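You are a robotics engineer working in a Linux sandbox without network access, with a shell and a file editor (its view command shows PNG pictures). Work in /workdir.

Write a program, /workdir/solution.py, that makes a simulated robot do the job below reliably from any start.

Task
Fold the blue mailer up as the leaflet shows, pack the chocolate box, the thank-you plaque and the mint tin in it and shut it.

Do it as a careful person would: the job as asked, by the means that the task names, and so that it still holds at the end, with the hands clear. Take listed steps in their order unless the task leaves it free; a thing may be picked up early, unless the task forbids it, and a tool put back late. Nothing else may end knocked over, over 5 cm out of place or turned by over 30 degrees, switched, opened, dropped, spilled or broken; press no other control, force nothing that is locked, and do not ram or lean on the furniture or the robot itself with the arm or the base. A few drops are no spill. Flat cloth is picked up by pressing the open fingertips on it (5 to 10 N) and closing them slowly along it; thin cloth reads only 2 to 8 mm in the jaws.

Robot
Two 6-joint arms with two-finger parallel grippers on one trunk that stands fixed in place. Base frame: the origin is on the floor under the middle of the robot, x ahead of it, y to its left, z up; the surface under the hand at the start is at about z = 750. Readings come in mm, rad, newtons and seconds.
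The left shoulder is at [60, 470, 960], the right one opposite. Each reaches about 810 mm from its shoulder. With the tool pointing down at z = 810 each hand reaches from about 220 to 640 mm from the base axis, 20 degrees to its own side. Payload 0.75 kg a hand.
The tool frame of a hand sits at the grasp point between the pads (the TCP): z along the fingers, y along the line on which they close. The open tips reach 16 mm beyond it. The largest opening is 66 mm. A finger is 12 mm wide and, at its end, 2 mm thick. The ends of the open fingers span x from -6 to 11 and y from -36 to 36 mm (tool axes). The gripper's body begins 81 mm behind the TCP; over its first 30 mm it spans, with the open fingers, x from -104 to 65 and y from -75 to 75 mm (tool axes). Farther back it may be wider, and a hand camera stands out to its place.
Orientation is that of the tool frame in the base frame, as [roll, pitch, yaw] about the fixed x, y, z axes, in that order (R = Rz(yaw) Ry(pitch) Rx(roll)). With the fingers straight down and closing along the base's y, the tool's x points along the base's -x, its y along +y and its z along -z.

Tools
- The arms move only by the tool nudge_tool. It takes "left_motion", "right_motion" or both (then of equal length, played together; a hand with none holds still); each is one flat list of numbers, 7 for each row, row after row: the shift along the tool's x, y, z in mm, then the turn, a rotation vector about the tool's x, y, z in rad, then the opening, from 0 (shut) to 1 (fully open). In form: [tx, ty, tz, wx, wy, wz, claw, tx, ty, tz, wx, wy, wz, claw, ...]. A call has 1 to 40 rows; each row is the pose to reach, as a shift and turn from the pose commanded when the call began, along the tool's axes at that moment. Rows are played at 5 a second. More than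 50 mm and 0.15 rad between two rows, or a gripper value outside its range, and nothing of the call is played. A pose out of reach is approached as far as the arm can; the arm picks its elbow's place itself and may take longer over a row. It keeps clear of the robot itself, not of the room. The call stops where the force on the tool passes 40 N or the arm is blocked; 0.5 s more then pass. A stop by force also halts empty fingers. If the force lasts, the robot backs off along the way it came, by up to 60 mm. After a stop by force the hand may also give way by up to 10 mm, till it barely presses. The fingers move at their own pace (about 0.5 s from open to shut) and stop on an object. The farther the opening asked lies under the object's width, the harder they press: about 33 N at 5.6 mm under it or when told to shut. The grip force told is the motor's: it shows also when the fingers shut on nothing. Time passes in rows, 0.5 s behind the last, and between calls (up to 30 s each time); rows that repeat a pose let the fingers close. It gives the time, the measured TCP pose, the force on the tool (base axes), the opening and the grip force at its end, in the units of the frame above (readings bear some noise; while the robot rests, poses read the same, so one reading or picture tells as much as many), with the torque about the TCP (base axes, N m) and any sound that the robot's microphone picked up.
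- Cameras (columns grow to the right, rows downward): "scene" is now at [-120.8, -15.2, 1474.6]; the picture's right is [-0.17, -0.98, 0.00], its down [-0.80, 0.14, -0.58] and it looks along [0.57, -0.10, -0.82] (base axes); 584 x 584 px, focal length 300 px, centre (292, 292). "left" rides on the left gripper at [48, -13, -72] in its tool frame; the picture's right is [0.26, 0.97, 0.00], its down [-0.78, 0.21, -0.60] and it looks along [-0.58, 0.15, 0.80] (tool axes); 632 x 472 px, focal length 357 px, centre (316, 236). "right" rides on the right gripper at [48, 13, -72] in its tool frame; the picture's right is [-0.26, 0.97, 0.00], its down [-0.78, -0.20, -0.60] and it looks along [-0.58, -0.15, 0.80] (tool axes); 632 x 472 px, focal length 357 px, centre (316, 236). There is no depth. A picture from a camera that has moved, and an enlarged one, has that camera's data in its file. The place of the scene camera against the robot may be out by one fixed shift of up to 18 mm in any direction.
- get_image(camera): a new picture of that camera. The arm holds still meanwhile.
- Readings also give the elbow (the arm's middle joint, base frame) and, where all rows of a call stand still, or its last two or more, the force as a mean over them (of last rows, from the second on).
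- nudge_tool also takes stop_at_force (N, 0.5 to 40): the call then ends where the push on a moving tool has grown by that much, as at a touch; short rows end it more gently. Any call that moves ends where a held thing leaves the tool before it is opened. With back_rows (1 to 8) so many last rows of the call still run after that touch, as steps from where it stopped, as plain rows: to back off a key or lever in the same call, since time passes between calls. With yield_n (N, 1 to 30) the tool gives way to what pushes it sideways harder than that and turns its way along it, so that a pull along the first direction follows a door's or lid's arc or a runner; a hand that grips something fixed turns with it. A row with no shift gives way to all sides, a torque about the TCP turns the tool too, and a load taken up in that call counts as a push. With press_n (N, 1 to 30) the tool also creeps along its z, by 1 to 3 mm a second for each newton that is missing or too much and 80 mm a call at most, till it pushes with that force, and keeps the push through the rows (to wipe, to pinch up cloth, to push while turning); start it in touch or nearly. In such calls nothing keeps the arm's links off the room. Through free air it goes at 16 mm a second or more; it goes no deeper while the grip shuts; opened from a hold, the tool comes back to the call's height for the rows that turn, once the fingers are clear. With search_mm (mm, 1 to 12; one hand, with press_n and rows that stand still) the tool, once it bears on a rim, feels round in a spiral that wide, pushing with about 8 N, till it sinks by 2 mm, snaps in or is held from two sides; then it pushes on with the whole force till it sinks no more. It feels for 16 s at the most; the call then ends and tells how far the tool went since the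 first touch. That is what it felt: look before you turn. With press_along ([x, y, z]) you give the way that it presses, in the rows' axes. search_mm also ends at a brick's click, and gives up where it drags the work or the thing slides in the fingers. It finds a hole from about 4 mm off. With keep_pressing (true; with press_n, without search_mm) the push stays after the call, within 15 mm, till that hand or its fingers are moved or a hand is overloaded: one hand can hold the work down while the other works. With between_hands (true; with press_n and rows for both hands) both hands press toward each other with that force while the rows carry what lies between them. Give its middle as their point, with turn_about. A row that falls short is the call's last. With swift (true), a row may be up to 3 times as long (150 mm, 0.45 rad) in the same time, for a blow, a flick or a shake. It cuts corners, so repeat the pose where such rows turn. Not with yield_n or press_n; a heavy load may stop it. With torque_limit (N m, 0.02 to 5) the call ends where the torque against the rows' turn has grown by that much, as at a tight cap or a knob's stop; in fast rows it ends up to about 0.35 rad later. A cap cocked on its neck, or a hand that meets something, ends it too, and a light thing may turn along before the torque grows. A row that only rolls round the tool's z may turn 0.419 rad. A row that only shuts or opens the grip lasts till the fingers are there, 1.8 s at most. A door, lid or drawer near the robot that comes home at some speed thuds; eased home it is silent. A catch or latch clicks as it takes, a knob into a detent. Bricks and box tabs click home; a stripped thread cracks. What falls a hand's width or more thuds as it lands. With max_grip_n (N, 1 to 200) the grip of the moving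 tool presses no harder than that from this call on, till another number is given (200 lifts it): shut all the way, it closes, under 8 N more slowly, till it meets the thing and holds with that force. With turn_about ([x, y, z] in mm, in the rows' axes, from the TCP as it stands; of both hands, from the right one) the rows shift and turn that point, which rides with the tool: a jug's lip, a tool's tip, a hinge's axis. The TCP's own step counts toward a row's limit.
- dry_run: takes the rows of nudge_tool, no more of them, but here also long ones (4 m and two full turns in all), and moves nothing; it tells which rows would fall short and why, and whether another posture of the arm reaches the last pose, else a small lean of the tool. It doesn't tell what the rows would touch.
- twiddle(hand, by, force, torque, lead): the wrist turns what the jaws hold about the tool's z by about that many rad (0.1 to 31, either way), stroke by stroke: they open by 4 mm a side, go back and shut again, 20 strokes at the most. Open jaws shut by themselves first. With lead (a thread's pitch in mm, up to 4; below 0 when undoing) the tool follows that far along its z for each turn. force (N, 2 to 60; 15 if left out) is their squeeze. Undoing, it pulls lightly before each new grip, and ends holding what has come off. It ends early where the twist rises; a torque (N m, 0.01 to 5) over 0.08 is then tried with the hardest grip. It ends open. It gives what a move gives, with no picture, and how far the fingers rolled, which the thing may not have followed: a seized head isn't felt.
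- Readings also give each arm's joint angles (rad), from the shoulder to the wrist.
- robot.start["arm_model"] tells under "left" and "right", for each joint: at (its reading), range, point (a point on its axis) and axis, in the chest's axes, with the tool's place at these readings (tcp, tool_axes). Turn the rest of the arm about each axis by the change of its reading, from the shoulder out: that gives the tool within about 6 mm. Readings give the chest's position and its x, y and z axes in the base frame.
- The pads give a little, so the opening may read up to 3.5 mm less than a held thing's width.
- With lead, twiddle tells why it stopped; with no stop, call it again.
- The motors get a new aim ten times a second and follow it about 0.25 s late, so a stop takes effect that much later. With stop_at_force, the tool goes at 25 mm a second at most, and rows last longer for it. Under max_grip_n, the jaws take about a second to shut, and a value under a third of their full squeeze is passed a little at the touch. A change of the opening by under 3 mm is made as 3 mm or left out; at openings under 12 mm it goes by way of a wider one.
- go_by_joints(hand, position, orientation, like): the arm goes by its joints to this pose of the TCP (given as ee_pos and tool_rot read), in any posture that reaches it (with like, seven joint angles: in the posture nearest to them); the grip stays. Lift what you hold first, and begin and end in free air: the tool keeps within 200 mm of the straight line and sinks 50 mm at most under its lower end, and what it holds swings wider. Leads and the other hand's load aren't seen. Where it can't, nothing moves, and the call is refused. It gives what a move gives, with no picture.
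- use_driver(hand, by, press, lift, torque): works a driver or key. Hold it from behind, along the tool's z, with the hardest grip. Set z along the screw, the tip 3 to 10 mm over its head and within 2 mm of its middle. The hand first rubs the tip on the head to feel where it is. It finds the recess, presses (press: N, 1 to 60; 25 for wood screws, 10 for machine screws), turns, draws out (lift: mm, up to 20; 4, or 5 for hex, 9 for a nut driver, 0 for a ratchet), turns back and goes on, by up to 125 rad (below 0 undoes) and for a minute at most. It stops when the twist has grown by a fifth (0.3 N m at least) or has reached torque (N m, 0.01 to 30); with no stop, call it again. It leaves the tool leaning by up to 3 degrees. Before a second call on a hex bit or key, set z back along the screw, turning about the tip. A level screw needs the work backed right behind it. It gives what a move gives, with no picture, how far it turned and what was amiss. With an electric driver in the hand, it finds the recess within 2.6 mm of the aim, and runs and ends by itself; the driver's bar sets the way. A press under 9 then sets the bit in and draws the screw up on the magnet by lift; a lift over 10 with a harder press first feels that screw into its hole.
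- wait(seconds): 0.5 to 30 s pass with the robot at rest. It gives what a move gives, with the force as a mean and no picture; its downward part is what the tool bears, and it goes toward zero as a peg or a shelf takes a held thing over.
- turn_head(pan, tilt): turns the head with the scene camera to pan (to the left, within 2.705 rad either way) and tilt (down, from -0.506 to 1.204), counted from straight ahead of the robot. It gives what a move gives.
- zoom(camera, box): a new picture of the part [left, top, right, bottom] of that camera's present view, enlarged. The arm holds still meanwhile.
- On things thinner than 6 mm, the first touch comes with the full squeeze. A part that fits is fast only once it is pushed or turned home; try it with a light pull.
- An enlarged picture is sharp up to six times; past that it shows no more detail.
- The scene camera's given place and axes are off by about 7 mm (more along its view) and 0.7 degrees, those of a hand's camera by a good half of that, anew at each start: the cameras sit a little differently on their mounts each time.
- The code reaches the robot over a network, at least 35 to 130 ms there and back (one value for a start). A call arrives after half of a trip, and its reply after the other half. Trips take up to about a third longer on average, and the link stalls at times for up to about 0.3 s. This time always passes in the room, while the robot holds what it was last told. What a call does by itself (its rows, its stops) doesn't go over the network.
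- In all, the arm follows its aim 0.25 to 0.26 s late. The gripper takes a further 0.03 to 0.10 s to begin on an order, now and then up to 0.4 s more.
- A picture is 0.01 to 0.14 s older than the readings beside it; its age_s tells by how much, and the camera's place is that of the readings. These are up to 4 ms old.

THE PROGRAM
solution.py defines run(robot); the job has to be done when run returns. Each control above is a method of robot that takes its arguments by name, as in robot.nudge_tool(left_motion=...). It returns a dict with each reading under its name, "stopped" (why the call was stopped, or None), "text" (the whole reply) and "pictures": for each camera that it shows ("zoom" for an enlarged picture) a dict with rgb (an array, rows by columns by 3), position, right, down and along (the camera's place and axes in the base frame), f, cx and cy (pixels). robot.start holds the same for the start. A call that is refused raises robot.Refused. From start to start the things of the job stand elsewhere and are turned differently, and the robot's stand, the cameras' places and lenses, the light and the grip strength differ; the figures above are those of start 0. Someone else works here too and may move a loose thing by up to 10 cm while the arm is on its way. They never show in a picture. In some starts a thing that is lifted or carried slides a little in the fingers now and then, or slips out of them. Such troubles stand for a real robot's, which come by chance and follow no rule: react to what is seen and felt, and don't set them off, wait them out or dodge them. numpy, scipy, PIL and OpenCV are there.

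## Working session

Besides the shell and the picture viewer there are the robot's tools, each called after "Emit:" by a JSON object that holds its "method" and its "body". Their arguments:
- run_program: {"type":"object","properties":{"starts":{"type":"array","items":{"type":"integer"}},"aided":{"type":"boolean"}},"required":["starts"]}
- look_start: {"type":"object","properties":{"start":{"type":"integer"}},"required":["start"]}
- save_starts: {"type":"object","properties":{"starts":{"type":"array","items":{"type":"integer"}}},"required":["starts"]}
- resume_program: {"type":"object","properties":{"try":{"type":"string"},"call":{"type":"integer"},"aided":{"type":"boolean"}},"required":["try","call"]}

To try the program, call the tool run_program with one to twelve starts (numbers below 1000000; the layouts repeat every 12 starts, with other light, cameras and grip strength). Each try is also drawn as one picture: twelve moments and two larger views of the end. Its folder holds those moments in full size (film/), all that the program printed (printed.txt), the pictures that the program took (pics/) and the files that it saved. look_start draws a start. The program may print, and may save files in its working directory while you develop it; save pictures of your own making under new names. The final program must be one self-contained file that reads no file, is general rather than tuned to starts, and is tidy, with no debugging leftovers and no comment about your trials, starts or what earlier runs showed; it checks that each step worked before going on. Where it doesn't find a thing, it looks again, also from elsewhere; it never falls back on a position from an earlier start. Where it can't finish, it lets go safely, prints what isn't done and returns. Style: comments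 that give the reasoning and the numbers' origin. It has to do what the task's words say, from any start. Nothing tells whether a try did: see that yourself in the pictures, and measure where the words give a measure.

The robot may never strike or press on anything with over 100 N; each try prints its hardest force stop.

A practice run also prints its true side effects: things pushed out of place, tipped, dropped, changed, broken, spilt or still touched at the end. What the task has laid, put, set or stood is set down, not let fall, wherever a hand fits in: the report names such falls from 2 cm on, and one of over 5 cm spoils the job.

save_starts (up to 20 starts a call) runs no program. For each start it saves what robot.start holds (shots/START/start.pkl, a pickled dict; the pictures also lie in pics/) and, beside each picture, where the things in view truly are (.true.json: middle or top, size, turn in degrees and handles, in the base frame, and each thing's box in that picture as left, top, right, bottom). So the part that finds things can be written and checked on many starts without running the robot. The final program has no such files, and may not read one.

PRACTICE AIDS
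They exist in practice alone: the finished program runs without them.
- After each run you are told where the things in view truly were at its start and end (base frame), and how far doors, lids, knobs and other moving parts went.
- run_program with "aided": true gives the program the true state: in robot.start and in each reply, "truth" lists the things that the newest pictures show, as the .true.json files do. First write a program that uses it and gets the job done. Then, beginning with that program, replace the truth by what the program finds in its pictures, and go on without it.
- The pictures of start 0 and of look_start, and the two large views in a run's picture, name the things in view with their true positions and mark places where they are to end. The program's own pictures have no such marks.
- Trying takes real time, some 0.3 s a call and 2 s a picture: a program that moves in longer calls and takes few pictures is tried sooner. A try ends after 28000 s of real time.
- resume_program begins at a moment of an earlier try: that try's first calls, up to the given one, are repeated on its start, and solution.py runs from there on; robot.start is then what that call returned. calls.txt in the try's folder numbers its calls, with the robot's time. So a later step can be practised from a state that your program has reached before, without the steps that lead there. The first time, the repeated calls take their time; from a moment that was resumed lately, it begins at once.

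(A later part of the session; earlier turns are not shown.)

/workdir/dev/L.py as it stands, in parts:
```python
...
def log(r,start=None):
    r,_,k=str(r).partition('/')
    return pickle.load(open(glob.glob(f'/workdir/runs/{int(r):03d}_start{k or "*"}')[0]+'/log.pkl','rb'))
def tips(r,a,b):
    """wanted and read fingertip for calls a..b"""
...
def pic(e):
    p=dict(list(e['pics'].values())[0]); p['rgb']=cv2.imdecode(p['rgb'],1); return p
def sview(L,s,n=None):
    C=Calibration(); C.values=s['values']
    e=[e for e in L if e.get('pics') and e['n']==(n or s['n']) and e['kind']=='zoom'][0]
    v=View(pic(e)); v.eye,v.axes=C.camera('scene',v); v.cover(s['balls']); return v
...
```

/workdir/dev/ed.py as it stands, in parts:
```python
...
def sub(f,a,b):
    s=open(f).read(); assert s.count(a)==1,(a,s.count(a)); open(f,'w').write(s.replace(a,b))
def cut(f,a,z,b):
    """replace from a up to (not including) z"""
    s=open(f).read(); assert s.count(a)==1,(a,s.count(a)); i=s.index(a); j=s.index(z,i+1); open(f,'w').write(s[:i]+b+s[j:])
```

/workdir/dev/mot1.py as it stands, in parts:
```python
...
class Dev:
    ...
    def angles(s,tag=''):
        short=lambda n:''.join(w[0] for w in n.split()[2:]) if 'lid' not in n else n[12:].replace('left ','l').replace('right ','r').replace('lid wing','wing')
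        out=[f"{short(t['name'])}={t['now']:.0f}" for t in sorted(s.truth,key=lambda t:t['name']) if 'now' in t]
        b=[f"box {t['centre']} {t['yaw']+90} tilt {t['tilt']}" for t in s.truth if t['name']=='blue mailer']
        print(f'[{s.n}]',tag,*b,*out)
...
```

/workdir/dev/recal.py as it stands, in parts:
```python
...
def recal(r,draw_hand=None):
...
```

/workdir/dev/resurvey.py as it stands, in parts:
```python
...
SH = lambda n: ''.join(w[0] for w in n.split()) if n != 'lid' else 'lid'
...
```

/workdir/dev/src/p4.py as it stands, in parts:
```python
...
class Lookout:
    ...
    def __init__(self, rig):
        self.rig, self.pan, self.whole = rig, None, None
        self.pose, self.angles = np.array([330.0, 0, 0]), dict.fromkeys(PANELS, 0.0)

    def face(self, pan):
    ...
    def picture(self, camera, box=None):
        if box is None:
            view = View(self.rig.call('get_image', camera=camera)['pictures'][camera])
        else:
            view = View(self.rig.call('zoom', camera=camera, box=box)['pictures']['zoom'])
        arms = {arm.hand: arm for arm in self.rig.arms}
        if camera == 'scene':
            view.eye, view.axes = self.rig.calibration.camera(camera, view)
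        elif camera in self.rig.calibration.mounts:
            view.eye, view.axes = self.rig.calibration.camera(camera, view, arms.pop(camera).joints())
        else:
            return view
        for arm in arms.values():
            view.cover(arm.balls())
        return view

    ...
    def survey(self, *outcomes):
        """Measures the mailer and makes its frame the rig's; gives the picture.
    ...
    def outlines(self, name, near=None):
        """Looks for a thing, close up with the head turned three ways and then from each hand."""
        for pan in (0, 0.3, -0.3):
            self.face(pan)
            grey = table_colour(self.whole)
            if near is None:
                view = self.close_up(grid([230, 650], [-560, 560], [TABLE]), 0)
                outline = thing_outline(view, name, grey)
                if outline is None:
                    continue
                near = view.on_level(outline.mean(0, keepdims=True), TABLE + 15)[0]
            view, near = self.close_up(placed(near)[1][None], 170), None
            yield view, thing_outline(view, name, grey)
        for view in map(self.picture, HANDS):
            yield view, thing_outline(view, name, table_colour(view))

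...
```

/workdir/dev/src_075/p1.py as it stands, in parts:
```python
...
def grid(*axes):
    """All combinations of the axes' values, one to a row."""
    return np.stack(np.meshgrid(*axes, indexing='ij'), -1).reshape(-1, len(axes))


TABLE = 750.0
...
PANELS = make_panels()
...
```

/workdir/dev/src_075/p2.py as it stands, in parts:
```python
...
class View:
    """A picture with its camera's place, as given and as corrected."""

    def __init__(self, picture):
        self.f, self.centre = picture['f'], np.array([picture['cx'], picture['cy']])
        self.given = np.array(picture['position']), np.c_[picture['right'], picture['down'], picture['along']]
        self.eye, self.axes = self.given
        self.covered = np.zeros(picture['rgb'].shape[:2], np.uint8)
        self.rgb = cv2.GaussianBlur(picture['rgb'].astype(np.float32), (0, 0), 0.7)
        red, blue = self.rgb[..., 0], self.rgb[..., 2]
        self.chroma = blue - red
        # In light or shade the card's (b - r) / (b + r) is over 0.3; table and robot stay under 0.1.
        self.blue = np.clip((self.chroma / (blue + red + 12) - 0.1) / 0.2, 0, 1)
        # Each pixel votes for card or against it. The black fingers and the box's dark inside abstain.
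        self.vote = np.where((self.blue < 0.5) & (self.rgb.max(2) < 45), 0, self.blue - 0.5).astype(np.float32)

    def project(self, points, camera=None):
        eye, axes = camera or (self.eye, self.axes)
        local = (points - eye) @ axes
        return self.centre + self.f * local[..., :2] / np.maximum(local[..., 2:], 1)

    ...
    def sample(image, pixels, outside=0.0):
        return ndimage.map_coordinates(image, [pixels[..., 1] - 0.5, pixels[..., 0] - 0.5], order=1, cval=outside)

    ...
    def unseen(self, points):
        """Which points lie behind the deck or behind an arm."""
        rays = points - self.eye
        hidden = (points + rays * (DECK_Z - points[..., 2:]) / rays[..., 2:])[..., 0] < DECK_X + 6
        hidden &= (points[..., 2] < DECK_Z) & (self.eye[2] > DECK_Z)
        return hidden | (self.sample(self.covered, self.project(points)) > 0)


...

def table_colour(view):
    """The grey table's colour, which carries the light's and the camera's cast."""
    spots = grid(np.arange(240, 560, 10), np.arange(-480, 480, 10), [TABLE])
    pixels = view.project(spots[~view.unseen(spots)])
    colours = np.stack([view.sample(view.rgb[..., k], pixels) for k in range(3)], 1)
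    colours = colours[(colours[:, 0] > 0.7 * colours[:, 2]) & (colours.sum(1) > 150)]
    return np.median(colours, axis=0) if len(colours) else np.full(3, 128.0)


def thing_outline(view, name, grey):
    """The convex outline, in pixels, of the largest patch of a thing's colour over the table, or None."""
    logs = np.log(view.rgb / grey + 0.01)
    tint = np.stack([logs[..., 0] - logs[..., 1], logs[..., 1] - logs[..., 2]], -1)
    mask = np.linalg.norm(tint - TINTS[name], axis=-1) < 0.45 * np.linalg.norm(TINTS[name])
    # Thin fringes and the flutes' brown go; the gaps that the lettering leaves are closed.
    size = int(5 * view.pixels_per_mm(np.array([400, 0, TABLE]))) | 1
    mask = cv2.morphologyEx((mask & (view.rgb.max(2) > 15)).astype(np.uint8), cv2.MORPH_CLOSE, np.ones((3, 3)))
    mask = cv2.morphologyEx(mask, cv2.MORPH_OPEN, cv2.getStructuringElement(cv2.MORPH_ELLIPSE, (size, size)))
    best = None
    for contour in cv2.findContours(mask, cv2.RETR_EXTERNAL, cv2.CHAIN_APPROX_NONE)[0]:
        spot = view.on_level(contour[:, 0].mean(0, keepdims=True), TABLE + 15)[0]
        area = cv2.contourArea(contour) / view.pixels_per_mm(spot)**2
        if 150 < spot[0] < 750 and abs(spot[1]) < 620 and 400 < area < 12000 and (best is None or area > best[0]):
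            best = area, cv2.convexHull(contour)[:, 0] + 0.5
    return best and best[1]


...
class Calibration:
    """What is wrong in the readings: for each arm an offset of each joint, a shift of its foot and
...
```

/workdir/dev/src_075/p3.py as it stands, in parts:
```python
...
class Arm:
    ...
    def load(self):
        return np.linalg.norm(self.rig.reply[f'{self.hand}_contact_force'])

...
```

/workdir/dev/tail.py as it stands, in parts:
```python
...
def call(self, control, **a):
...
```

```bash
cd /workdir && cat dev/L.py dev/recal.py dev/build.py dev/ed.py; cat dev/tail.py; ls shots | tr '\n' ' '; ls runs | tail -30 | tr '\n' ' '
```

```text
import pickle,json,time,glob,sys,os
for f in sorted(glob.glob('/workdir/dev/src/p*.py')): exec(compile(open(f).read(),f,'exec'))
np.set_printoptions(suppress=True,linewidth=200)
def qread(r,h):
    return inverse(h,np.array(r[h+'_ee_pos']),Rotation.from_euler('xyz',r[h+'_tool_rot']).as_matrix(),np.delete(r[h+'_joint angles'],2)*JOINT_SIGN[h])
def draw(view,pose,angles,out=None,reach=2,**k):
    im=np.clip(255*(view.rgb/255)**0.7,0,255).astype(np.uint8).copy(); F=panel_frames(pose,angles)
    for n,(R,t) in F.items():
        q=view.project(np.c_[PANELS[n].outline,np.zeros(len(PANELS[n].outline))]@R.T+t); cv2.polylines(im,[np.round(np.clip(q-0.5,-3000,3000)*8).astype(np.int32)],True,(255,255,255),1,cv2.LINE_AA,3) if k.get('wire') else None
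    e=Edges(view,F,reach*view.pixels_per_mm(placed(pose)[1]))
    for p in e.seen: cv2.circle(im,tuple(np.round(p-0.5).astype(int)),1,(0,255,0),-1)
    if out: cv2.imwrite(out,im[...,::-1])
    return im
def log(r,start=None):
    r,_,k=str(r).partition('/')
    return pickle.load(open(glob.glob(f'/workdir/runs/{int(r):03d}_start{k or "*"}')[0]+'/log.pkl','rb'))
def tips(r,a,b):
    """wanted and read fingertip for calls a..b"""
    L=log(r); C=Calibration(); C.values=[e for e in L if e['kind']=='survey'][-1]['values']; last={}
    for e in L:
        if 'arms' in e and a<=e['n']<=b and e['kind'] in('nudge_tool','wait'):
            for h,(q,w,fing,F) in e['arms'].items():
                if h in last and np.allclose(last[h],q) and e['kind']!='wait': continue
                last[h]=q; off,sh,_=C.arm(h); A,o=e['frame']
                def T(q): P,R=forward(h,q+off); return (P+sh+R@(FINGERTIP+[0,fing*w/2,0])-o)@A,A.T@R
                (p,R),(p2,R2)=T(q),T(qread(e['r'],h))
                if p[2]<200: print(e['n'],h[0],p.round(),'miss',(p2-p).round(1),np.degrees(rotvec(R2@R.T)).round(1),'F',F.round(),'w',round(w),e['r'][h+'_width'])
def pic(e):
    p=dict(list(e['pics'].values())[0]); p['rgb']=cv2.imdecode(p['rgb'],1); return p
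def sview(L,s,n=None):
    C=Calibration(); C.values=s['values']
    e=[e for e in L if e.get('pics') and e['n']==(n or s['n']) and e['kind']=='zoom'][0]
    v=View(pic(e)); v.eye,v.axes=C.camera('scene',v); v.cover(s['balls']); return v
def show(r,*ns,wire=1):
    L=log(r); ims=[]
    for n in ns:
        s=[s for s in L if s['kind']=='survey' and s['n']>=n][0]; v=sview(L,s,n)
        ims.append(draw(v,s['pose'],s['angles'],None,wire=wire)[...,::-1])
    cv2.imwrite('/tmp/m.png',np.hstack(ims))
def side(L,s):
    C=Calibration(); C.values=s['values']; C.mounts=s['mounts']
    v=View(pic([e for e in L if e.get('pics') and e['n']==s['n']][0])); v.eye,v.axes=C.camera(s['hand'],v,s['q']); v.cover(s['balls']); return v
exec(open('/workdir/dev/L.py').read())
def recal(r,draw_hand=None):
    L=log(r); S=[e for e in L if e['kind']=='survey']; C=Calibration()
    end=[e for e in L if e['kind']=='state'][1]['n']
    C.blank_at(S[0]['pose']); C.add('scene',sview(L,S[0])); C.solve()
    for e in L:
        if 'left_ee_pos' in e.get('r',{}): last=e['r']
        if e['kind']=='get_image' and e['n']<=end:
            for h in HANDS:
                if h in e['pics']: C.add(h,View(pic(e)),qread(last,h))
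    res=C.solve()
    if draw_hand:
        ims=[cv2.resize(draw_edges(v,C),None,fx=.5,fy=.5,interpolation=cv2.INTER_AREA) for n,v,_,_ in C.shots if n==draw_hand][:8]
        cv2.imwrite('/tmp/m.png',np.vstack([np.hstack(ims[:4]),np.hstack(ims[4:])])[...,::-1])
    return C,res
def draw_edges(v,C):
    im=v.rgb.astype(np.uint8).copy(); F=panel_frames(C.poses[-1],{})
    for n,(R,t) in F.items():
        q=v.project(np.c_[PANELS[n].outline,np.zeros(len(PANELS[n].outline))]@R.T+t); cv2.polylines(im,[np.round(np.clip(q-0.5,-3000,3000)*8).astype(np.int32)],True,(255,255,255),1,cv2.LINE_AA,3)
    for p in Edges(v,F,2,against_table=True).seen: cv2.circle(im,tuple(np.round(p-0.5).astype(int)),3,(0,255,0),-1)
    return im
if __name__=='__main__':
    C,res=recal(sys.argv[1],sys.argv[2] if len(sys.argv)>2 else None); print(res,C.values.round(1))
    for n,v,_,_ in C.shots:
        e=Edges(v,panel_frames(C.poses[-1],{}),2,against_table=True); print(n,e.support(),np.abs(e.offset).mean().round(2),end='; ')
"""python3 dev/build.py final | [key=value ...] [from=run[/start]:call]  (opts: loud truth peek until extra)"""
import sys,glob,pickle
src=''.join(open(f).read() for f in sorted(glob.glob('/workdir/dev/src/p*.py')))
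if sys.argv[1:]!=['final']:
    opt=dict((a.split('=')+[1])[:2] for a in sys.argv[1:]); state=None
    if 'from' in opt:
        r,n=opt['from'].split(':'); r,_,k=r.partition('/'); d=glob.glob(f'/workdir/runs/{int(r):03d}_start{k or "*"}')[0]
        S=[e for e in pickle.load(open(d+'/log.pkl','rb')) if e['kind']=='state' and (e['n']==int(n) if n.isdigit() else n in e['step'])]
        state=S[0]['state']; print(d,S[0]['n'],S[0]['step'])
    src+=f'\nOPT={opt!r}\nSTATE={state!r}\n'+open('/workdir/dev/tail.py').read()+(open(opt['extra']).read() if 'extra' in opt else '')
open('/workdir/solution.py','w').write(src); compile(src,'s','exec')
p1,p2,p3,p4=(f'/workdir/dev/src/p{k}.py' for k in (1,2,3,4))
def sub(f,a,b):
    s=open(f).read(); assert s.count(a)==1,(a,s.count(a)); open(f,'w').write(s.replace(a,b))
def cut(f,a,z,b):
    """replace from a up to (not including) z"""
    s=open(f).read(); assert s.count(a)==1,(a,s.count(a)); i=s.index(a); j=s.index(z,i+1); open(f,'w').write(s[:i]+b+s[j:])


# ======================= development only
import pickle, time, traceback
np.set_printoptions(suppress=True, linewidth=220)
DEV = dict(n=0, log=[], lines=[], truth=[], true={}, gauge=None, job=None)
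NM = lambda n: n[12:].replace('lid wing', 'wing')
SH = lambda n: ''.join(w[0] for w in n.split()) if n != 'lid' else 'lid'
def say(*a):
    line = f"{DEV['n']} " + ' '.join(str(x) for x in a); DEV['lines'].append(line)
    if OPT.get('loud'): print(line)
_call = Rig.call
def call(self, control, **a):
    r = _call(self, control, **a); DEV['n'] += 1
    if r.get('truth') and control in ('zoom', 'get_image'):
        DEV['truth'] = r['truth']; DEV['true'].update({NM(t['name']): t['now'] for t in r['truth'] if 'now' in t})
    extra = [l for l in r['text'].split('\n') if l.startswith('heard')] + [f'{k} {r[k]}' for k in r if 'reach' in k]
    if extra or r.get('stopped'): say('   ', *extra, (r.get('stopped') or '')[:70])
    DEV['log'].append(dict(n=DEV['n'], kind=control, r={k: v for k, v in r.items() if k not in ('text', 'pictures')}, frame=self.frame,
                           pics={k: dict(p, rgb=cv2.imencode('.png', p['rgb'])[1]) for k, p in r.get('pictures', {}).items() if control in ('zoom', 'get_image') and not DEV.get('peeking')},
                           arms={a.hand: (a.q, a.opening, a.finger, a.force) for a in getattr(self, 'arms', [])},
                           servo={a.hand: (a.trail, a.bias, getattr(a, 'told', None)) for a in getattr(self, 'arms', [])}))
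    return r
Rig.call = call
_command = Arm.command
def command(self, *a):
    self.told = _command(self, *a); return self.told
Arm.command = command
def true_pose():
    M = {'left outer wall': (0, 98.1), 'right outer wall': (0, -98.1), 'front wall': (-56.5, 0), 'back wall': (56.5, 0)}; A = []; B = []; yaws = []
    for t in DEV['truth']:
        k = t['name'][12:]
        if k in M: A.append(M[k]); B.append(t['pivot'][:2])
        if t['name'] == 'blue mailer': A.append((0, 0)); B.append(t['centre'][:2]); yaws.append(t['yaw'] + 90.)
    if not A or not yaws: return None
    A = np.array(A, float); B = np.array(B, float); a = A - A.mean(0); b = B - B.mean(0)
    if len(A) > 2: yaws.append(np.degrees(np.arctan2((a[:, 0] * b[:, 1] - a[:, 1] * b[:, 0]).sum(), (a * b).sum())))
    yaw = yaws[-1] + wrap(yaws[0] - yaws[-1], 180) / 2
    return np.r_[B.mean(0) - rz(yaw)[:2, :2] @ A.mean(0), yaw]
def gauged(p):
    if DEV['gauge'] is None: return p
    est, tru = DEV['gauge']; return np.r_[est[:2] + rz(est[2] - tru[2])[:2, :2] @ (p[:2] - tru[:2]), p[2] + est[2] - tru[2]]
_survey = Lookout.survey
def survey(self, *outs):
    before = (self.pose.copy(), dict(self.angles)); n0 = DEV['n']; t0 = time.process_time(); view = None
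    try: view = _survey(self, *outs)
    except Trouble:
        say('SURVEY FAILED')
        if not OPT.get('truth'): raise
    finally:
        tp = true_pose()
        DEV['log'].append(dict(n=DEV['n'], n0=n0, kind='survey', before=before, outs=outs, pose=self.pose.copy(), angles=dict(self.angles), tp=None if tp is None else gauged(tp),
                               ta=dict(DEV['true']), values=self.rig.calibration.values, balls=[b for a in self.rig.arms for b in a.balls()]))
    fresh = {NM(t['name']): t['now'] for t in DEV['truth'] if 'now' in t}; DEV['log'][-1]['fresh'] = fresh
    names = [n for n in PANELS if any(n in o for o in outs) or abs(self.angles[n] - fresh.get(n, self.angles[n])) > 7 and n in ('lid', 'back wall', 'front wall', 'tuck flap') or n == 'lid' and outs and self.angles['back wall'] > 45]
    if any('wall top' in k for o in outs for k in o): names += [n for n in ('front wall', 'back wall') if n not in names]
    say('  at', self.pose.round(1), '' if tp is None else f'err {(self.pose - gauged(tp)).round(1)}', *[f"{SH(n)}={self.angles[n]:.0f}" + (f"/{fresh[n]:.0f}" if n in fresh else '') for n in names],
        f"{DEV['n'] - n0} looks" if DEV['n'] - n0 > 1 else '')
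    if OPT.get('truth') and tp is not None and DEV['gauge'] is not None:
        if max(apart(self.pose, gauged(tp))) > 4: self.pose = gauged(tp)
        self.angles = {**self.angles, **fresh}; self.rig.frame = placed(self.pose)
    return view
Lookout.survey = survey
_find = Lookout.find
def find(self, name, *a, **k):
    p = _find(self, name, *a, **k)
    for t in DEV['truth']:
        if t['name'] == name:
            e = p[:3] - gauged(np.array([*t['centre'][:2], t['yaw']], float)); e[2] = wrap(e[2], 180)
            if np.abs(e).max() > 3: say('  find', name, p.round(), 'err', e.round(1))
    return p
Lookout.find = find
_solve = Calibration.solve
def solve(self):
    r = _solve(self); tp = true_pose()
    if tp is not None: DEV['gauge'] = self.poses[-1].copy(), tp
    say('  cal', {k: round(float(v), 2) for k, v in r.items()}, self.values[:6].round(1), self.values[15:21].round(1), '' if tp is None else (self.poses[-1] - tp).round(1)); return r
Calibration.solve = solve
def snapshot(job):
    return pickle.dumps(dict(n=DEV['n'], true=DEV['true'], gauge=DEV['gauge'], frame=job.rig.frame, values=job.rig.calibration.values, mounts=job.rig.calibration.mounts,
        arms=[{k: v for k, v in a.__dict__.items() if k != 'rig'} for a in job.rig.arms], look={k: v for k, v in job.lookout.__dict__.items() if k not in ('rig', 'whole', 'pan')},
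        holder=job.holder and job.holder.hand, heard=job.rig.heard, clicked=[a.hand for a in job.clicked], job={k: v for k, v in job.__dict__.items() if k not in ('rig', 'left', 'right', 'lookout', 'holder', 'clicked')}))
def restore(job, blob):
    s = pickle.loads(blob); DEV.update(n=s['n'], true=s['true'], gauge=s['gauge']); job.rig.frame = s['frame']; job.rig.calibration.values = s['values']; job.rig.calibration.mounts = s['mounts']
    for a, d in zip(job.rig.arms, s['arms']): a.__dict__.update(d)
    if 'places' not in s['job']: s['job']['places'] = {n: np.array([400, 500., 0]) for n in THINGS}
    job.lookout.__dict__.update(s['look']); job.__dict__.update(s['job']); job.holder = s['holder'] and getattr(job, s['holder']); job.rig.heard = s.get('heard', 'click'); job.clicked = [getattr(job, h) for h in s.get('clicked', [h for h in HANDS if job.lookout.angles[h + ' outer wall'] > 80])]
class Enough(Exception): pass
_attempt = Job.attempt
def attempt(self, name, action):
    if getattr(action, 'func', None) not in (self.lookout.survey, self.inspect_lid, self.check_packed) and action != self.inspect_lid and (action != self.find_things or 'find' in name) and name != 'clear the hands' and action != self.park_both:
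        DEV['log'].append(dict(n=DEV['n'], kind='state', step=name, state=snapshot(self)))
        if OPT.get('until') and OPT['until'] in name: raise Enough
        say(name.upper(), f"t={self.rig.reply['time_s']:.0f}")
    def logged():
        try: action()
        except Trouble as t: say('  TROUBLE', str(t)[:90], [(f.name, f.lineno) for f in traceback.extract_tb(t.__traceback__)][1:3]); raise
    return _attempt(self, name, logged)
Job.attempt = attempt
_ml = Lookout.measure_lid
def measure_lid(self, arm):
    before = dict(self.angles); _ml(self, arm)
    DEV['log'].append(dict(n=DEV['n'], kind='side', before=before, pose=self.pose.copy(), angles=dict(self.angles), ta=dict(DEV['true']), hand=arm.hand, q=arm.joints(), values=self.rig.calibration.values, mounts=self.rig.calibration.mounts, balls=[b for a in self.rig.arms if a is not arm for b in a.balls()]))
    say('  side view', *[f"{SH(n)}={self.angles[n]:.0f}/{DEV['true'].get(n, 0):.0f}" for n in ('lid', 'tuck flap')], *[f'{SH(n)}={v:.0f}' for n, v in DEV['true'].items() if abs(v - 90) > 4 and n not in ('lid', 'tuck flap')])
Lookout.measure_lid = measure_lid
def peek(tag='', cam='scene'):
    """truth of the moment, for practice"""
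    job = DEV['job']; old = dict(DEV['true']); DEV['peeking'] = 1; job.rig.call('get_image', camera=cam); DEV['peeking'] = 0; tp = true_pose()
    say('   ', tag, '' if tp is None else gauged(tp).round(1), *[f'{SH(n)}={v:.0f}' for n, v in DEV['true'].items() if abs(v - old.get(n, 0)) > 1.5],
        *[f"{a.hand[0]}{(a.aim()[0] + a.miss()).round(1)} miss{a.miss().round(1)} w{a.width()}" for a in job.rig.arms if abs(a.aim()[0][1]) < 280 and a.aim()[0][2] < 220])
if OPT.get('peek'):
    _play = Rig.play
    def play(self, plans, **o):
        _play(self, plans, **o)
        if min(a.aim()[0][2] for a in plans) < 200: peek()
    Rig.play = play
_run = run
_init = Job.__init__
def init(self, robot):
    _init(self, robot); DEV['job'] = self
    if STATE: restore(self, STATE)
Job.__init__ = init
def run(robot):
    try: undone = Job(robot).run(); say('NOT DONE: ' + undone[0] if undone else 'DONE'); print(DEV['lines'][-1])
    except Enough: pass
    except Exception as e:
        print('ERROR', repr(e)[:200], [(f.name, f.lineno) for f in traceback.extract_tb(e.__traceback__)][-5:])
    finally:
        pickle.dump(DEV['log'], open('log.pkl', 'wb')); open('dev.txt', 'w').write('\n'.join(DEV['lines']) + '\n')
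0 1 10 11 2 3 4 5 6 7 8 9 070_start1 070_start4 070_start5 071_start1 072_start0 073_start1 073_start4 073_start6 073_start7 074_start7 075_start1 075_start4 075_start6 075_start8 076_start4 077_start4 078_start12 078_start14 078_start15 078_start17 078_start19 078_start21 079_start15 080_start4 081_start22 081_start23 081_start27 081_start28 081_start30 081_start32 
```

Emit:
{"method": "save_starts", "body": {"starts": [200,201,202,203,204,205,206,207,208,209,210,211,212,213,214,215,216,217,218,219]}}

```text
shots/200: start.pkl, pics/000_scene.true.json, pics/000_right.true.json, pics/000_left.true.json
shots/201: start.pkl, pics/000_scene.true.json, pics/000_right.true.json, pics/000_left.true.json
shots/202: start.pkl, pics/000_scene.true.json, pics/000_right.true.json, pics/000_left.true.json
shots/203: start.pkl, pics/000_scene.true.json, pics/000_right.true.json, pics/000_left.true.json
shots/204: start.pkl, pics/000_scene.true.json, pics/000_right.true.json, pics/000_left.true.json
shots/205: start.pkl, pics/000_scene.true.json, pics/000_right.true.json, pics/000_left.true.json
shots/206: start.pkl, pics/000_scene.true.json, pics/000_right.true.json, pics/000_left.true.json
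shots/207: start.pkl, pics/000_scene.true.json, pics/000_right.true.json, pics/000_left.true.json
shots/208: start.pkl, pics/000_scene.true.json, pics/000_right.true.json, pics/000_left.true.json
shots/209: start.pkl, pics/000_scene.true.json, pics/000_right.true.json, pics/000_left.true.json
shots/210: start.pkl, pics/000_scene.true.json, pics/000_right.true.json, pics/000_left.true.json
shots/211: start.pkl, pics/000_scene.true.json, pics/000_right.true.json, pics/000_left.true.json
shots/212: start.pkl, pics/000_scene.true.json, pics/000_right.true.json, pics/000_left.true.json
shots/213: start.pkl, pics/000_scene.true.json, pics/000_right.true.json, pics/000_left.true.json
shots/214: start.pkl, pics/000_scene.true.json, pics/000_right.true.json, pics/000_left.true.json
shots/215: start.pkl, pics/000_scene.true.json, pics/000_right.true.json, pics/000_left.true.json
shots/216: start.pkl, pics/000_scene.true.json, pics/000_right.true.json, pics/000_left.true.json
shots/217: start.pkl, pics/000_scene.true.json, pics/000_right.true.json, pics/000_left.true.json
shots/218: start.pkl, pics/000_scene.true.json, pics/000_right.true.json, pics/000_left.true.json
shots/219: start.pkl, pics/000_scene.true.json, pics/000_right.true.json, pics/000_left.true.json
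```

```bash
cd /workdir && cat > /tmp/cast.py <<'E'
exec(open('/workdir/dev/L.py').read())
for d in sorted(glob.glob('shots/*'),key=lambda d:int(d.split('/')[1])):
    s=pickle.load(open(d+'/start.pkl','rb')); out=[]
    for c in ('scene','left','right'):
        v=View(s['pictures'][c])
        spots = grid(np.arange(240, 560, 10), np.arange(-560, 560, 10), [TABLE])
        px=v.project(spots[~v.unseen(spots)])
        col=np.stack([v.sample(v.rgb[...,k],px) for k in range(3)],1); col=col[col.sum(1)>100]
        w=col[:,0]/col[:,2]; t=np.median(col[w>=np.percentile(w,70)],axis=0) if len(col) else np.zeros(3)
        out.append(f'{t.round()} {t[0]/t[2]:.2f} card{(w<0.7*t[0]/t[2]).mean():.2f}')
    print(d[6:],*out)
E
python3 /tmp/cast.py
```

```text
0 [112. 109. 111.] 1.02 card0.30 [132. 137. 141.] 0.94 card0.36 [60. 60. 59.] 1.01 card0.15
1 [154. 143. 130.] 1.19 card0.30 [149. 145. 137.] 1.08 card0.40 [139. 131. 117.] 1.19 card0.34
2 [126. 120. 110.] 1.15 card0.32 [135. 133. 124.] 1.09 card0.45 [84. 87. 80.] 1.05 card0.08
3 [134. 127. 110.] 1.22 card0.31 [137. 125. 107.] 1.27 card0.32 [125. 122. 109.] 1.14 card0.39
4 [131. 126. 116.] 1.13 card0.29 [130. 115. 102.] 1.27 card0.42 [87. 83. 75.] 1.15 card0.28
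5 [129. 124. 119.] 1.08 card0.30 [138. 128. 120.] 1.15 card0.42 [100.  97.  92.] 1.09 card0.24
6 [123. 112. 102.] 1.21 card0.30 [116. 111. 100.] 1.17 card0.35 [93. 86. 75.] 1.25 card0.29
7 [142. 140. 134.] 1.06 card0.30 [166. 162. 155.] 1.07 card0.35 [130. 126. 117.] 1.10 card0.31
8 [124. 122. 114.] 1.08 card0.31 [141. 141. 133.] 1.06 card0.55 [105. 103.  96.] 1.10 card0.30
9 [150. 140. 129.] 1.16 card0.30 [119. 121. 117.] 1.02 card0.38 [119. 113. 104.] 1.15 card0.23
10 [169. 160. 151.] 1.12 card0.32 [143. 139. 130.] 1.10 card0.40 [120. 123. 119.] 1.01 card0.40
11 [117. 113. 105.] 1.11 card0.32 [142. 137. 130.] 1.09 card0.60 [101.  93.  80.] 1.26 card0.11
200 [123. 118. 109.] 1.14 card0.30 [125. 126. 122.] 1.03 card0.50 [109. 109. 102.] 1.07 card0.32
201 [161. 160. 150.] 1.07 card0.29 [144. 141. 133.] 1.09 card0.39 [102. 102.  92.] 1.11 card0.17
202 [111. 101.  98.] 1.13 card0.33 [132. 132. 131.] 1.01 card0.37 [86. 84. 80.] 1.08 card0.35
203 [143. 134. 123.] 1.16 card0.32 [137. 136. 130.] 1.05 card0.58 [101.  99.  90.] 1.13 card0.26
204 [130. 123. 114.] 1.14 card0.30 [152. 146. 138.] 1.10 card0.45 [72. 71. 65.] 1.11 card0.24
205 [126. 128. 122.] 1.03 card0.29 [138. 134. 126.] 1.09 card0.37 [111.  99.  90.] 1.23 card0.22
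206 [142. 147. 148.] 0.96 card0.32 [156. 154. 154.] 1.01 card0.45 [140. 149. 155.] 0.91 card0.28
207 [109. 101.  98.] 1.11 card0.32 [118. 117. 112.] 1.05 card0.31 [89. 88. 79.] 1.12 card0.26
208 [125. 122. 114.] 1.10 card0.30 [127. 126. 120.] 1.06 card0.50 [111. 113. 107.] 1.04 card0.39
209 [117. 111. 100.] 1.17 card0.31 [134. 124. 113.] 1.19 card0.43 [80. 74. 64.] 1.25 card0.18
210 [124. 119. 111.] 1.12 card0.31 [138. 133. 124.] 1.11 card0.40 [94. 93. 85.] 1.10 card0.33
211 [148. 138. 122.] 1.21 card0.28 [159. 151. 144.] 1.10 card0.36 [98. 94. 86.] 1.13 card0.21
212 [160. 159. 148.] 1.08 card0.33 [191. 184. 170.] 1.12 card0.47 [109. 105.  93.] 1.18 card0.34
213 [121. 118. 110.] 1.11 card0.28 [133. 143. 143.] 0.93 card0.38 [73. 74. 65.] 1.13 card0.06
214 [142. 139. 136.] 1.04 card0.32 [140. 145. 142.] 0.98 card0.41 [81. 86. 81.] 1.00 card0.20
215 [153. 146. 135.] 1.14 card0.30 [143. 129. 119.] 1.20 card0.57 [92. 89. 79.] 1.17 card0.29
216 [119. 114. 107.] 1.11 card0.32 [118. 114. 106.] 1.12 card0.43 [81. 75. 66.] 1.21 card0.19
217 [146. 143. 136.] 1.07 card0.29 [173. 177. 167.] 1.04 card0.42 [80. 79. 71.] 1.14 card0.05
218 [122. 108.  99.] 1.24 card0.33 [139. 130. 122.] 1.14 card0.34 [108. 103.  93.] 1.16 card0.15
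219 [108. 104. 102.] 1.06 card0.32 [122. 123. 119.] 1.03 card0.33 [88. 90. 86.] 1.03 card0.32
```

```bash
cd /workdir && cat dev/resurvey.py; cp -r dev/src dev/src_081; ls runs/081_start32 runs/081_start32/pics | head -20
```

```text
"""replays logged surveys: python3 dev/resurvey.py RUN/START first last"""
exec(open('/workdir/dev/L.py').read())
SH = lambda n: ''.join(w[0] for w in n.split()) if n != 'lid' else 'lid'
def replay(r,a,b,extra=None):
    L=log(r); carry=None; errs=[]
    for s in L:
        if s['kind']!='survey' or not a<=s['n']<=b or s['tp'] is None: continue
        class R: calibration=Calibration(); frame=None
        R.calibration.values=s['values']
        class L2(Lookout):
            def face(self,pan): pass
            def close_up(self,*k): return sview(L,s)
        lo=L2(R); lo.pose,lo.angles=s['before'][0],carry or s['before'][1]
        try: lo.survey(*(s['outs'] or (extra(lo) if extra else ())))
        except Trouble: print(s['n'],'FAILED'); continue
        carry=lo.angles; e=lo.pose-s['tp']; errs.append(e); fr=s['fresh']
        print(s['n'],e.round(1),*[f"{SH(n)}={lo.angles[n]:.0f}/{fr[n]:.0f}" for n in fr if n in PANELS and (abs(lo.angles[n]-fr[n])>8 and 'inner' not in n and 'top' not in n or n in('lid','tuck flap'))],end=' | ')
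    print('\n',r,'max',np.abs(errs).max(0).round(1))
if __name__=='__main__': replay(sys.argv[1],int(sys.argv[2]),int(sys.argv[3]))
runs/081_start32:
calls.txt
dev.txt
film
film.png
log.pkl
pics
printed.txt
solution.py

runs/081_start32/pics:
000_left.json
000_left.png
000_right.json
000_right.png
000_scene.json
000_scene.png
008_scene.json
008_scene.png
009_zoom.json
```

```bash
cd /workdir && python3 - <<'E'
exec(open('dev/ed.py').read())
sub(p2,'''    """A picture with its camera's place, as given and as corrected."""

    def __init__(self, picture):''','''    """A picture, rid of its colour cast by gains, with its camera's place as given and as corrected."""

    def __init__(self, picture, gains=1):''')
sub(p2,"cv2.GaussianBlur(picture['rgb'].astype(np.float32), (0, 0), 0.7)","cv2.GaussianBlur((picture['rgb'] * gains).astype(np.float32), (0, 0), 0.7)")
sub(p2,'''        # In light or shade the card's (b - r) / (b + r) is over 0.3; table and robot stay under 0.1.
        self.blue = np.clip((self.chroma / (blue + red + 12) - 0.1) / 0.2, 0, 1)''','''        # In light or shade the card's (b - r) / (b + r) is about 0.33; table and robot stay under 0.1.
        self.blue = np.clip((self.chroma / (blue + red + 12) - 0.09) / 0.2, 0, 1)''')
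cut(p2,'def table_colour(view):','    tint = np.stack','''def white_balance(view):
    """The gains that make the table grey, which takes out the light's and the camera's cast."""
    spots = grid(np.arange(240, 560, 10), np.arange(-480, 480, 10), [TABLE])
    pixels = view.project(spots[~view.unseen(spots)])
    colours = np.stack([view.sample(view.rgb[..., k], pixels) for k in range(3)], 1)
    colours = colours[(colours[:, 0] > 0.75 * colours[:, 2]) & (colours.sum(1) > 120)]     # neither card nor black
    table = np.median(colours, axis=0) if len(colours) else np.ones(3)
    return table.mean() / table


def thing_outline(view, name):
    """The convex outline, in pixels, of the largest patch of a thing's colour over the table, or None."""
    logs = np.log(view.rgb + 1.3)
''')
sub(p4,'''        self.rig, self.pan, self.whole = rig, None, None
''','''        self.rig, self.pan, self.whole = rig, None, None
        self.gains = {camera: white_balance(View(picture)) for camera, picture in rig.reply['pictures'].items()}
''')
sub(p4,'''            view = View(self.rig.call('get_image', camera=camera)['pictures'][camera])
        else:
            view = View(self.rig.call('zoom', camera=camera, box=box)['pictures']['zoom'])
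        arms =''','''            picture = self.rig.call('get_image', camera=camera)['pictures'][camera]
        else:
            picture = self.rig.call('zoom', camera=camera, box=box)['pictures']['zoom']
        view, arms = View(picture, self.gains[camera]),''')
sub(p4,'''            grey = table_colour(self.whole)
''','')
sub(p4,'outline = thing_outline(view, name, grey)','outline = thing_outline(view, name)')
sub(p4,'yield view, thing_outline(view, name, grey)','yield view, thing_outline(view, name)')
sub(p4,'thing_outline(view, name, table_colour(view))','thing_outline(view, name)')
# dev tools
sub('dev/L.py','''    return pickle.load(open(glob.glob(f'/workdir/runs/{int(r):03d}_start{k or "*"}')[0]+'/log.pkl','rb'))''','''    d=glob.glob(f'/workdir/runs/{int(r):03d}_start{k or "*"}')[0]
    for c in ('scene','left','right'):
        if os.path.exists(f'{d}/pics/000_{c}.json') and not os.environ.get('NOWB'):
            j=json.load(open(f'{d}/pics/000_{c}.json')); j['rgb']=cv2.imread(f'{d}/pics/000_{c}.png')[...,::-1]; GAINS[c]=white_balance(View(j))
    return pickle.load(open(d+'/log.pkl','rb'))
GAINS=defaultdict(lambda:1)''')
sub('dev/L.py',"v=View(pic(e)); v.eye","v=View(pic(e),GAINS['scene']); v.eye")
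sub('dev/L.py',"e['n']==s['n']][0])); v.eye","e['n']==s['n']][0]),GAINS[s['hand']]); v.eye")
sub('dev/recal.py',"View(pic(e))","View(pic(e),GAINS[h])")
sub('dev/resurvey.py',"frame=None","frame=None; reply={'pictures':{}}")
sub('dev/tail.py',"    job.lookout.__dict__.update(s['look']);","    job.lookout.gains = defaultdict(lambda: 1); job.lookout.__dict__.update(s['look']);")
E
grep -n "view, arms" -A1 dev/src/p4.py; cat runs/081_start32/pics/000_left.json | head -c 600; echo; 
cat > /tmp/rc.py <<'E'
exec(open('/workdir/dev/recal.py').read().split("if __name__")[0])
for r in sys.argv[1:]:
    C,res=recal(r); old=[e for e in log(r) if e['kind']=='survey'][-1]['values']
    print(r,{k:round(float(v),2) for k,v in res.items()},np.round([GAINS[c][2]/GAINS[c][0] for c in ('scene','left','right')],2),np.abs(C.values-old).max().round(2))
E
(python3 /tmp/rc.py 81/27 81/22 81/23 81/28 81/30 81/32 > /tmp/a.txt &  python3 /tmp/rc.py 78/12 78/14 78/15 78/17 78/19 78/21 > /tmp/b.txt; wait; cat /tmp/a.txt /tmp/b.txt); grep -h "cal {'scene.*left" runs/078*/dev.txt runs/081*/dev.txt | cut -c1-70
```

```text
31:        view, arms = View(picture, self.gains[camera]), {arm.hand: arm for arm in self.rig.arms}
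32-        if camera == 'scene':
--
35:            view.eye, view.axes = self.rig.calibration.camera(camera, view, arms.pop(camera).joints())
36-        else:
{"position": [300.0, 37.1, 1069.7], "right": [-0.251, 0.9678, 0.0175], "down": [0.7839, 0.1927, 0.5903], "along": [0.568, 0.1619, -0.8069], "f": 356.8, "cx": 316.0, "cy": 236.0, "age_s": 0.13}
81/27 {'scene': 0.99, 'left': 0.72, 'right': 0.71} [1.28 1.31 1.26] 10.61
81/22 {'scene': 0.99, 'left': 0.8, 'right': 0.72} [1.1  1.04 1.17] 0.75
81/23 {'scene': 0.97, 'left': 0.72, 'right': 0.79} [1.1  1.14 1.15] 0.52
81/28 {'scene': 0.92, 'left': 0.74, 'right': 0.71} [1.01 1.15 1.07] 0.36
81/30 {'scene': 0.99, 'left': 0.78, 'right': 0.74} [1.06 1.05 1.05] 0.4
81/32 {'scene': 0.98, 'left': 0.73, 'right': 0.73} [1.03 0.99 1.07] 0.19
78/12 {'scene': 0.89, 'left': 0.72, 'right': 0.68} [1.06 1.1  1.03] 0.32
78/14 {'scene': 0.98, 'left': 0.81, 'right': 0.73} [1.05 1.16 1.07] 0.32
78/15 {'scene': 0.99, 'left': 0.74, 'right': 0.68} [1.08 1.14 1.04] 0.61
78/17 {'scene': 0.98, 'left': 0.79, 'right': 0.73} [1.17 1.12 1.12] 0.83
78/19 {'scene': 0.99, 'left': 0.71, 'right': 0.68} [0.97 1.   1.08] 0.14
78/21 {'scene': 0.98, 'left': 0.73, 'right': 0.7} [1.06 1.08 1.1 ] 0.38
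57   cal {'scene': 0.89, 'left': 0.71, 'right': 0.68} [ 0.2  0.   0.2 
57   cal {'scene': 0.98, 'left': 0.8, 'right': 0.73} [-0.7 -0.1  0.4  
56   cal {'scene': 0.98, 'left': 0.71, 'right': 0.68} [-1.8  0.6 -0.5 
57   cal {'scene': 0.98, 'left': 0.78, 'right': 0.72} [ 0.1 -0.   0.2 
57   cal {'scene': 0.99, 'left': 0.71, 'right': 0.67} [-1.3  0.   0.1 
57   cal {'scene': 0.98, 'left': 0.73, 'right': 0.7} [-0.1  0.2 -0.5  
57   cal {'scene': 0.99, 'left': 0.8, 'right': 0.7} [ 0.9  0.2 -0.4 -1
56   cal {'scene': 0.96, 'left': 0.72, 'right': 0.78} [ 0.  -0.3  0.5 
56   cal {'scene': 0.95, 'left': 0.43, 'right': 0.68} [-1.7  0.5 -0.4 
108   cal {'scene': 0.95, 'left': 0.44, 'right': 0.68} [-1.7  0.6 -0.5
160   cal {'scene': 0.96, 'left': 0.42, 'right': 0.68} [-1.7  0.6 -0.5
212   cal {'scene': 0.96, 'left': 0.42, 'right': 0.68} [-1.7  0.5 -0.4
264   cal {'scene': 0.96, 'left': 0.43, 'right': 0.68} [-1.7  0.6 -0.5
56   cal {'scene': 0.92, 'left': 0.72, 'right': 0.71} [ 1.3 -0.2 -0.  
57   cal {'scene': 0.99, 'left': 0.77, 'right': 0.73} [-0.5  0.3 -0.1 
57   cal {'scene': 0.98, 'left': 0.73, 'right': 0.73} [ 0.9 -0.5  0.4 
```

```bash
cd /workdir && cat > /tmp/rs.py <<'E'
exec(open('/workdir/dev/resurvey.py').read().split("if __name__")[0])
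def rep(r):
    L=log(r); new=[];old=[];bad=[]
    for s in L:
        if s['kind']!='survey' or s['n']<58 or s['tp'] is None: continue
        class R: calibration=Calibration(); frame=None; reply={'pictures':{}}
        R.calibration.values=s['values']
        class L2(Lookout):
            def face(self,pan): pass
            def close_up(self,*k): return sview(L,s)
        lo=L2(R); lo.pose,lo.angles=s['before']
        try: lo.survey(*s['outs'])
        except Trouble: bad.append(f"{s['n']}FAILED"); continue
        new.append(lo.pose-s['tp']); old.append(s['pose']-s['tp'])
        for n in s['fresh']:
            if n in PANELS and abs(lo.angles[n]-s['angles'][n])>5: bad.append(f"{s['n']}:{SH(n)} new{lo.angles[n]:.0f} old{s['angles'][n]:.0f} true{s['fresh'][n]:.0f}")
    print(r,len(new),'new',np.abs(new).max(0).round(1),np.sqrt(np.mean(np.square(new),0)).round(2),'old',np.abs(old).max(0).round(1),np.sqrt(np.mean(np.square(old),0)).round(2),bad,flush=True)
for r in sys.argv[1:]: rep(r)
E
(timeout 560 python3 /tmp/rs.py 81/22 81/23 > /tmp/a.txt &  timeout 560 python3 /tmp/rs.py 78/17 78/21 > /tmp/b.txt; wait; cat /tmp/a.txt /tmp/b.txt)
```

```text
81/22 58 new [1.  1.7 1. ] [0.45 0.86 0.35] old [1.2 1.8 1. ] [0.54 0.87 0.36] []
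81/23 58 new [1.  1.3 0.8] [0.41 0.4  0.23] old [1.  1.3 0.9] [0.46 0.43 0.22] []
78/17 55 new [0.9 0.9 0.7] [0.38 0.38 0.24] old [1.  1.  0.6] [0.46 0.43 0.24] []
78/21 54 new [1.1 0.9 0.7] [0.53 0.41 0.2 ] old [1.1 0.9 0.7] [0.6  0.41 0.19] ['189:lbe new-27 old-35 true-45']
```

```bash
cd /workdir && cut -c1-150 runs/081_start32/dev.txt | grep -v "err \[[^]]*\] $" | sed -n '/RAISE THE RIGHT/,$p' | head -70
```

```text
278 RAISE THE RIGHT SIDE t=582
303   at [397.8 -19.2   0.8] err [-0.8  0.2  0.2] lid=-41 row=48/47 rwt=51/54 riw=20/18 fw=87/87 bw=83/86 
303 ROLL IN THE RIGHT SIDE t=637
308     stopped in row 5 (right hand): the held thing left the tool; the comma
312     heard: click, click 
315   at [399.9 -21.6   1.4] err [-0.5 -0.2 -0. ] lid=-42 row=90/90 rwt=90/80 riw=90 fw=87/86 bw=85/87 
321   at [399.7 -21.5   1.4] err [-0.5 -0.1 -0.2] lid=-42/-43 row=90 rwt=90/89 riw=90 fw=87/87 bw=85/88 
321 RAISE THE LEFT SIDE t=680
344     stopped in row 6 (left hand): the force on the tool passed its limit a
344   TROUBLE stopped in row 6 (left hand): the force on the tool passed its limit at 40 N (the readings [('raise_side', 1487), ('go', 773)]
348   at [399.2 -22.4   1.2] err [-0.1 -0.3  0.1] lid=-42 low=-0/-0 lwt=5/6 liw=10/8 fw=88 bw=86 
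348 RAISE THE LEFT SIDE t=745
377   at [399.3 -24.8   1.1] err [-0.3  0.1  0.4] lid=-43 low=3/3 lwt=44/34 liw=-1/10 fw=91/90 bw=86/88 
377 RAISE THE LEFT SIDE t=797
394   at [399.2 -24.7   1.1] err [-0.7  0.1 -0.2] lid=-43 low=5/5 lwt=43/34 liw=1/10 fw=91/90 bw=86/88 
394 RAISE THE LEFT SIDE t=840
411   at [399.4 -24.7   1.1] err [-0.5 -0.  -0.1] lid=-43 low=5/5 lwt=43/34 liw=2/10 fw=91/90 bw=86/88 
411 RAISE THE LEFT SIDE t=883
428   at [399.4 -24.5   1.1] err [-0.4  0.1 -0.1] lid=-43 low=5/5 lwt=44/35 liw=1/10 fw=91/90 bw=86/88 
432 NOT DONE: raise the left side
```

```bash
cd /workdir && python3 - <<'E'
exec(open('dev/L.py').read())
tips('81/32',336,346); print(); tips('81/32',358,392)
E
sed -n '340,347p' runs/081_start32/calls.txt | cut -c1-250
```

```text
336 l [-20. 200. 130.] miss [ 1.2 -1.7  6.9] [-1.4 -0.7 -0.4] F [0. 0. 0.] w 20 20.2
336 r [ -0. -60.   3.] miss [-0.4 -0.7  0.2] [-0.1  0.1  0.5] F [  0.   0. -18.] w 56 55.8
337 l [-20. 200. 130.] miss [ 1.  -1.7  6.6] [-1.  -0.7  0.1] F [0. 0. 0.] w 66 65.9
338 l [  0. 260.  60.] miss [ 2.1 -2.1  3.9] [-0.7 -0.3  0.2] F [0. 0. 0.] w 66 65.9
339 l [  0. 260.  14.] miss [ 2.9 -2.4  4. ] [-1.  -0.5  0.3] F [0. 0. 0.] w 66 65.9
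340 l [  0. 251.   1.] miss [0.  0.7 0.4] [-0.3  0.6  1. ] F [ 0. -4. -2.] w 66 65.9
341 l [  0. 225.  58.] miss [ 1.9 -2.4  4. ] [-1.  -0.4  0.4] F [ 0. -3. -2.] w 66 65.9
342 l [ -0. 242.  67.] miss [2.  0.7 3. ] [-0.1 -0.3 -0. ] F [0. 0. 0.] w 66 65.9
343 l [ -0. 330.  60.] miss [ 1.1 -0.3  2.4] [-0.2 -0.  -0. ] F [0. 0. 0.] w 66 65.9
344 l [  0. 264.   7.] miss [-0.1  1.4  8.8] [-1.   1.8  0.8] F [0. 0. 0.] w 0 38.9
345 l [  0. 198.  83.] miss [  1.1  -9.3 -50.3] [-0.1 -1.1 -0.2] F [0. 0. 0.] w 66 65.9
345 r [  0. -61.   3.] miss [0.  0.2 0.2] [-0.  -0.1 -0.1] F [0. 0. 0.] w 56 55.8

358 l [ -3. 198.  83.] miss [ 3.9 -2.1  9.3] [-0.4 -1.8 -0.6] F [0. 0. 0.] w 66 65.9
358 r [  0. -62.   3.] miss [ 0.4 -1.4  0.4] [-0.2 -0.1  0.3] F [  0.   0. -16.] w 56 55.8
361 l [-20. 200. 130.] miss [ 0.2 -0.5  5. ] [-0.1 -1.2 -0.3] F [0. 0. 0.] w 66 65.9
362 l [-20. 200. 130.] miss [ 0.7 -0.   5.1] [-0.  -1.4 -0.1] F [0. 0. 0.] w 66 65.9
363 l [  0. 260.  60.] miss [ 0.7 -0.2  2.3] [-0.1 -1.1 -0.2] F [0. 0. 0.] w 66 65.9
364 l [  0. 260.  14.] miss [ 2.  -0.2  3.1] [-0.1 -1.2 -0.1] F [0. 0. 0.] w 66 65.9
365 l [  0. 252.   1.] miss [ -5.6 -10.7   0.3] [-0.4  0.5 -0.5] F [ 0. -4. -2.] w 66 65.9
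366 l [  0. 225.  58.] miss [-4.4 -7.1  0.8] [-0.4 -0.1 -0.3] F [ 0. -3. -2.] w 66 65.9
367 l [  0. 242.  67.] miss [ 0.3 -0.3  1.1] [-0.2 -0.3 -0.2] F [0. 0. 0.] w 66 65.9
368 l [ -0. 330.  60.] miss [ 2.6 -1.1  4.2] [-0.1 -0.6 -0.1] F [0. 0. 0.] w 66 65.9
369 l [  0. 264.   7.] miss [ 3.5 -1.6  1.5] [-0.3 -0.4 -0.2] F [0. 0. 0.] w 0 0.0
370 l [ 0. 94. 99.] miss [-3.3 -1.  -0.5] [-0.3 -0.2 -0.6] F [ 0. -1. -0.] w 0 0.0
371 l [ 0. 58. 88.] miss [-8.6 -2.3 -8.2] [ 2.2 -0.  -2. ] F [  0.  -3. -12.] w 0 0.0
372 l [ 0. 58. 81.] miss [-9.1 -0.2 -7.6] [ 2.5 -1.1 -1.9] F [  0.  -2. -13.] w 0 0.0
373 l [ 0. 58. 80.] miss [-9.6 -0.  -8.4] [ 2.9 -1.4 -2.5] F [  0.  -2. -15.] w 0 0.0
374 l [-0. 58. 78.] miss [-9.4  0.7 -8.1] [ 2.8 -1.4 -2.4] F [  0.  -1. -15.] w 0 0.0
375 l [-0. 58. 78.] miss [-9.   1.1 -8.4] [ 3.  -1.6 -2.4] F [  0.  -1. -15.] w 0 0.0
375 r [  0. -60.   3.] miss [ 0.6 -1.4  0.4] [ 0.1 -0.2 -0.1] F [  0.   0. -18.] w 56 55.8
376 l [  0. 215. 102.] miss [-0.1 -1.   3.7] [-0.3 -0.5 -0.4] F [0. 0. 0.] w 0 0.0
378 l [-20. 200. 130.] miss [-1.1 -0.4  2.8] [-0.3 -0.6 -0.6] F [0. 0. 0.] w 0 0.0
379 l [-20. 200. 130.] miss [0.2 0.7 1.1] [ 0.1 -1.  -0.2] F [0. 0. 0.] w 66 65.9
380 l [  0. 260.  60.] miss [ 1.  -0.1  2.3] [-0.1 -0.8 -0.3] F [0. 0. 0.] w 66 65.9
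381 l [  0. 260.  14.] miss [ 2.2 -0.1  2.2] [-0.2 -0.9 -0.1] F [0. 0. 0.] w 66 65.9
382 l [  0. 251.   1.] miss [ -6.7 -12.5   0.6] [-0.7  0.2 -0.6] F [ 0. -4. -2.] w 66 65.9
383 l [  0. 225.  58.] miss [-5.4 -9.1  1.8] [-0.8 -0.2 -0.3] F [ 0. -3. -2.] w 66 65.9
384 l [  0. 242.  67.] miss [-0.7  0.2  2.7] [ 0.  -0.5  0.2] F [0. 0. 0.] w 66 65.9
385 l [  0. 330.  60.] miss [ 2.1 -1.9  3.3] [-0.1 -0.8 -0. ] F [0. 0. 0.] w 66 65.9
386 l [ -0. 264.   7.] miss [ 4.4 -2.3  3. ] [-0.3 -0.8 -0.1] F [0. 0. 0.] w 0 0.0
387 l [ 0. 94. 99.] miss [-3.8 -1.9 -0.6] [-0.   0.  -0.8] F [ 0. -1. -0.] w 0 0.0
388 l [-0. 58. 88.] miss [-11.1  -2.3  -9. ] [ 2.4  0.3 -2.6] F [  0.  -3. -12.] w 0 0.0
389 l [ 0. 58. 81.] miss [-11.7  -0.6  -8.3] [ 2.7 -0.9 -2.4] F [  0.  -2. -13.] w 0 0.0
390 l [-0. 58. 80.] miss [-11.9   0.1  -9.1] [ 3.1 -1.2 -2.6] F [  0.  -2. -15.] w 0 0.0
391 l [ 0. 58. 78.] miss [-12.    0.2  -9. ] [ 3.2 -0.7 -2.7] F [  0.  -1. -15.] w 0 0.0
392 l [ 0. 58. 78.] miss [-12.1   0.1  -9. ] [ 3.4 -1.  -3. ] F [  0.  -1. -15.] w 0 0.0
392 r [  0. -59.   3.] miss [ 0.7 -1.   0.3] [ 0.2 -0.2 -0.1] F [  0.   0. -18.] w 56 55.4
340 716.6 s nudge_tool
341 724.5 s nudge_tool
342 725.5 s nudge_tool
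343 726.8 s nudge_tool
344 729.0 s nudge_tool
345 737.7 s nudge_tool
346 741.3 s nudge_tool
347 745.1 s nudge_tool
```

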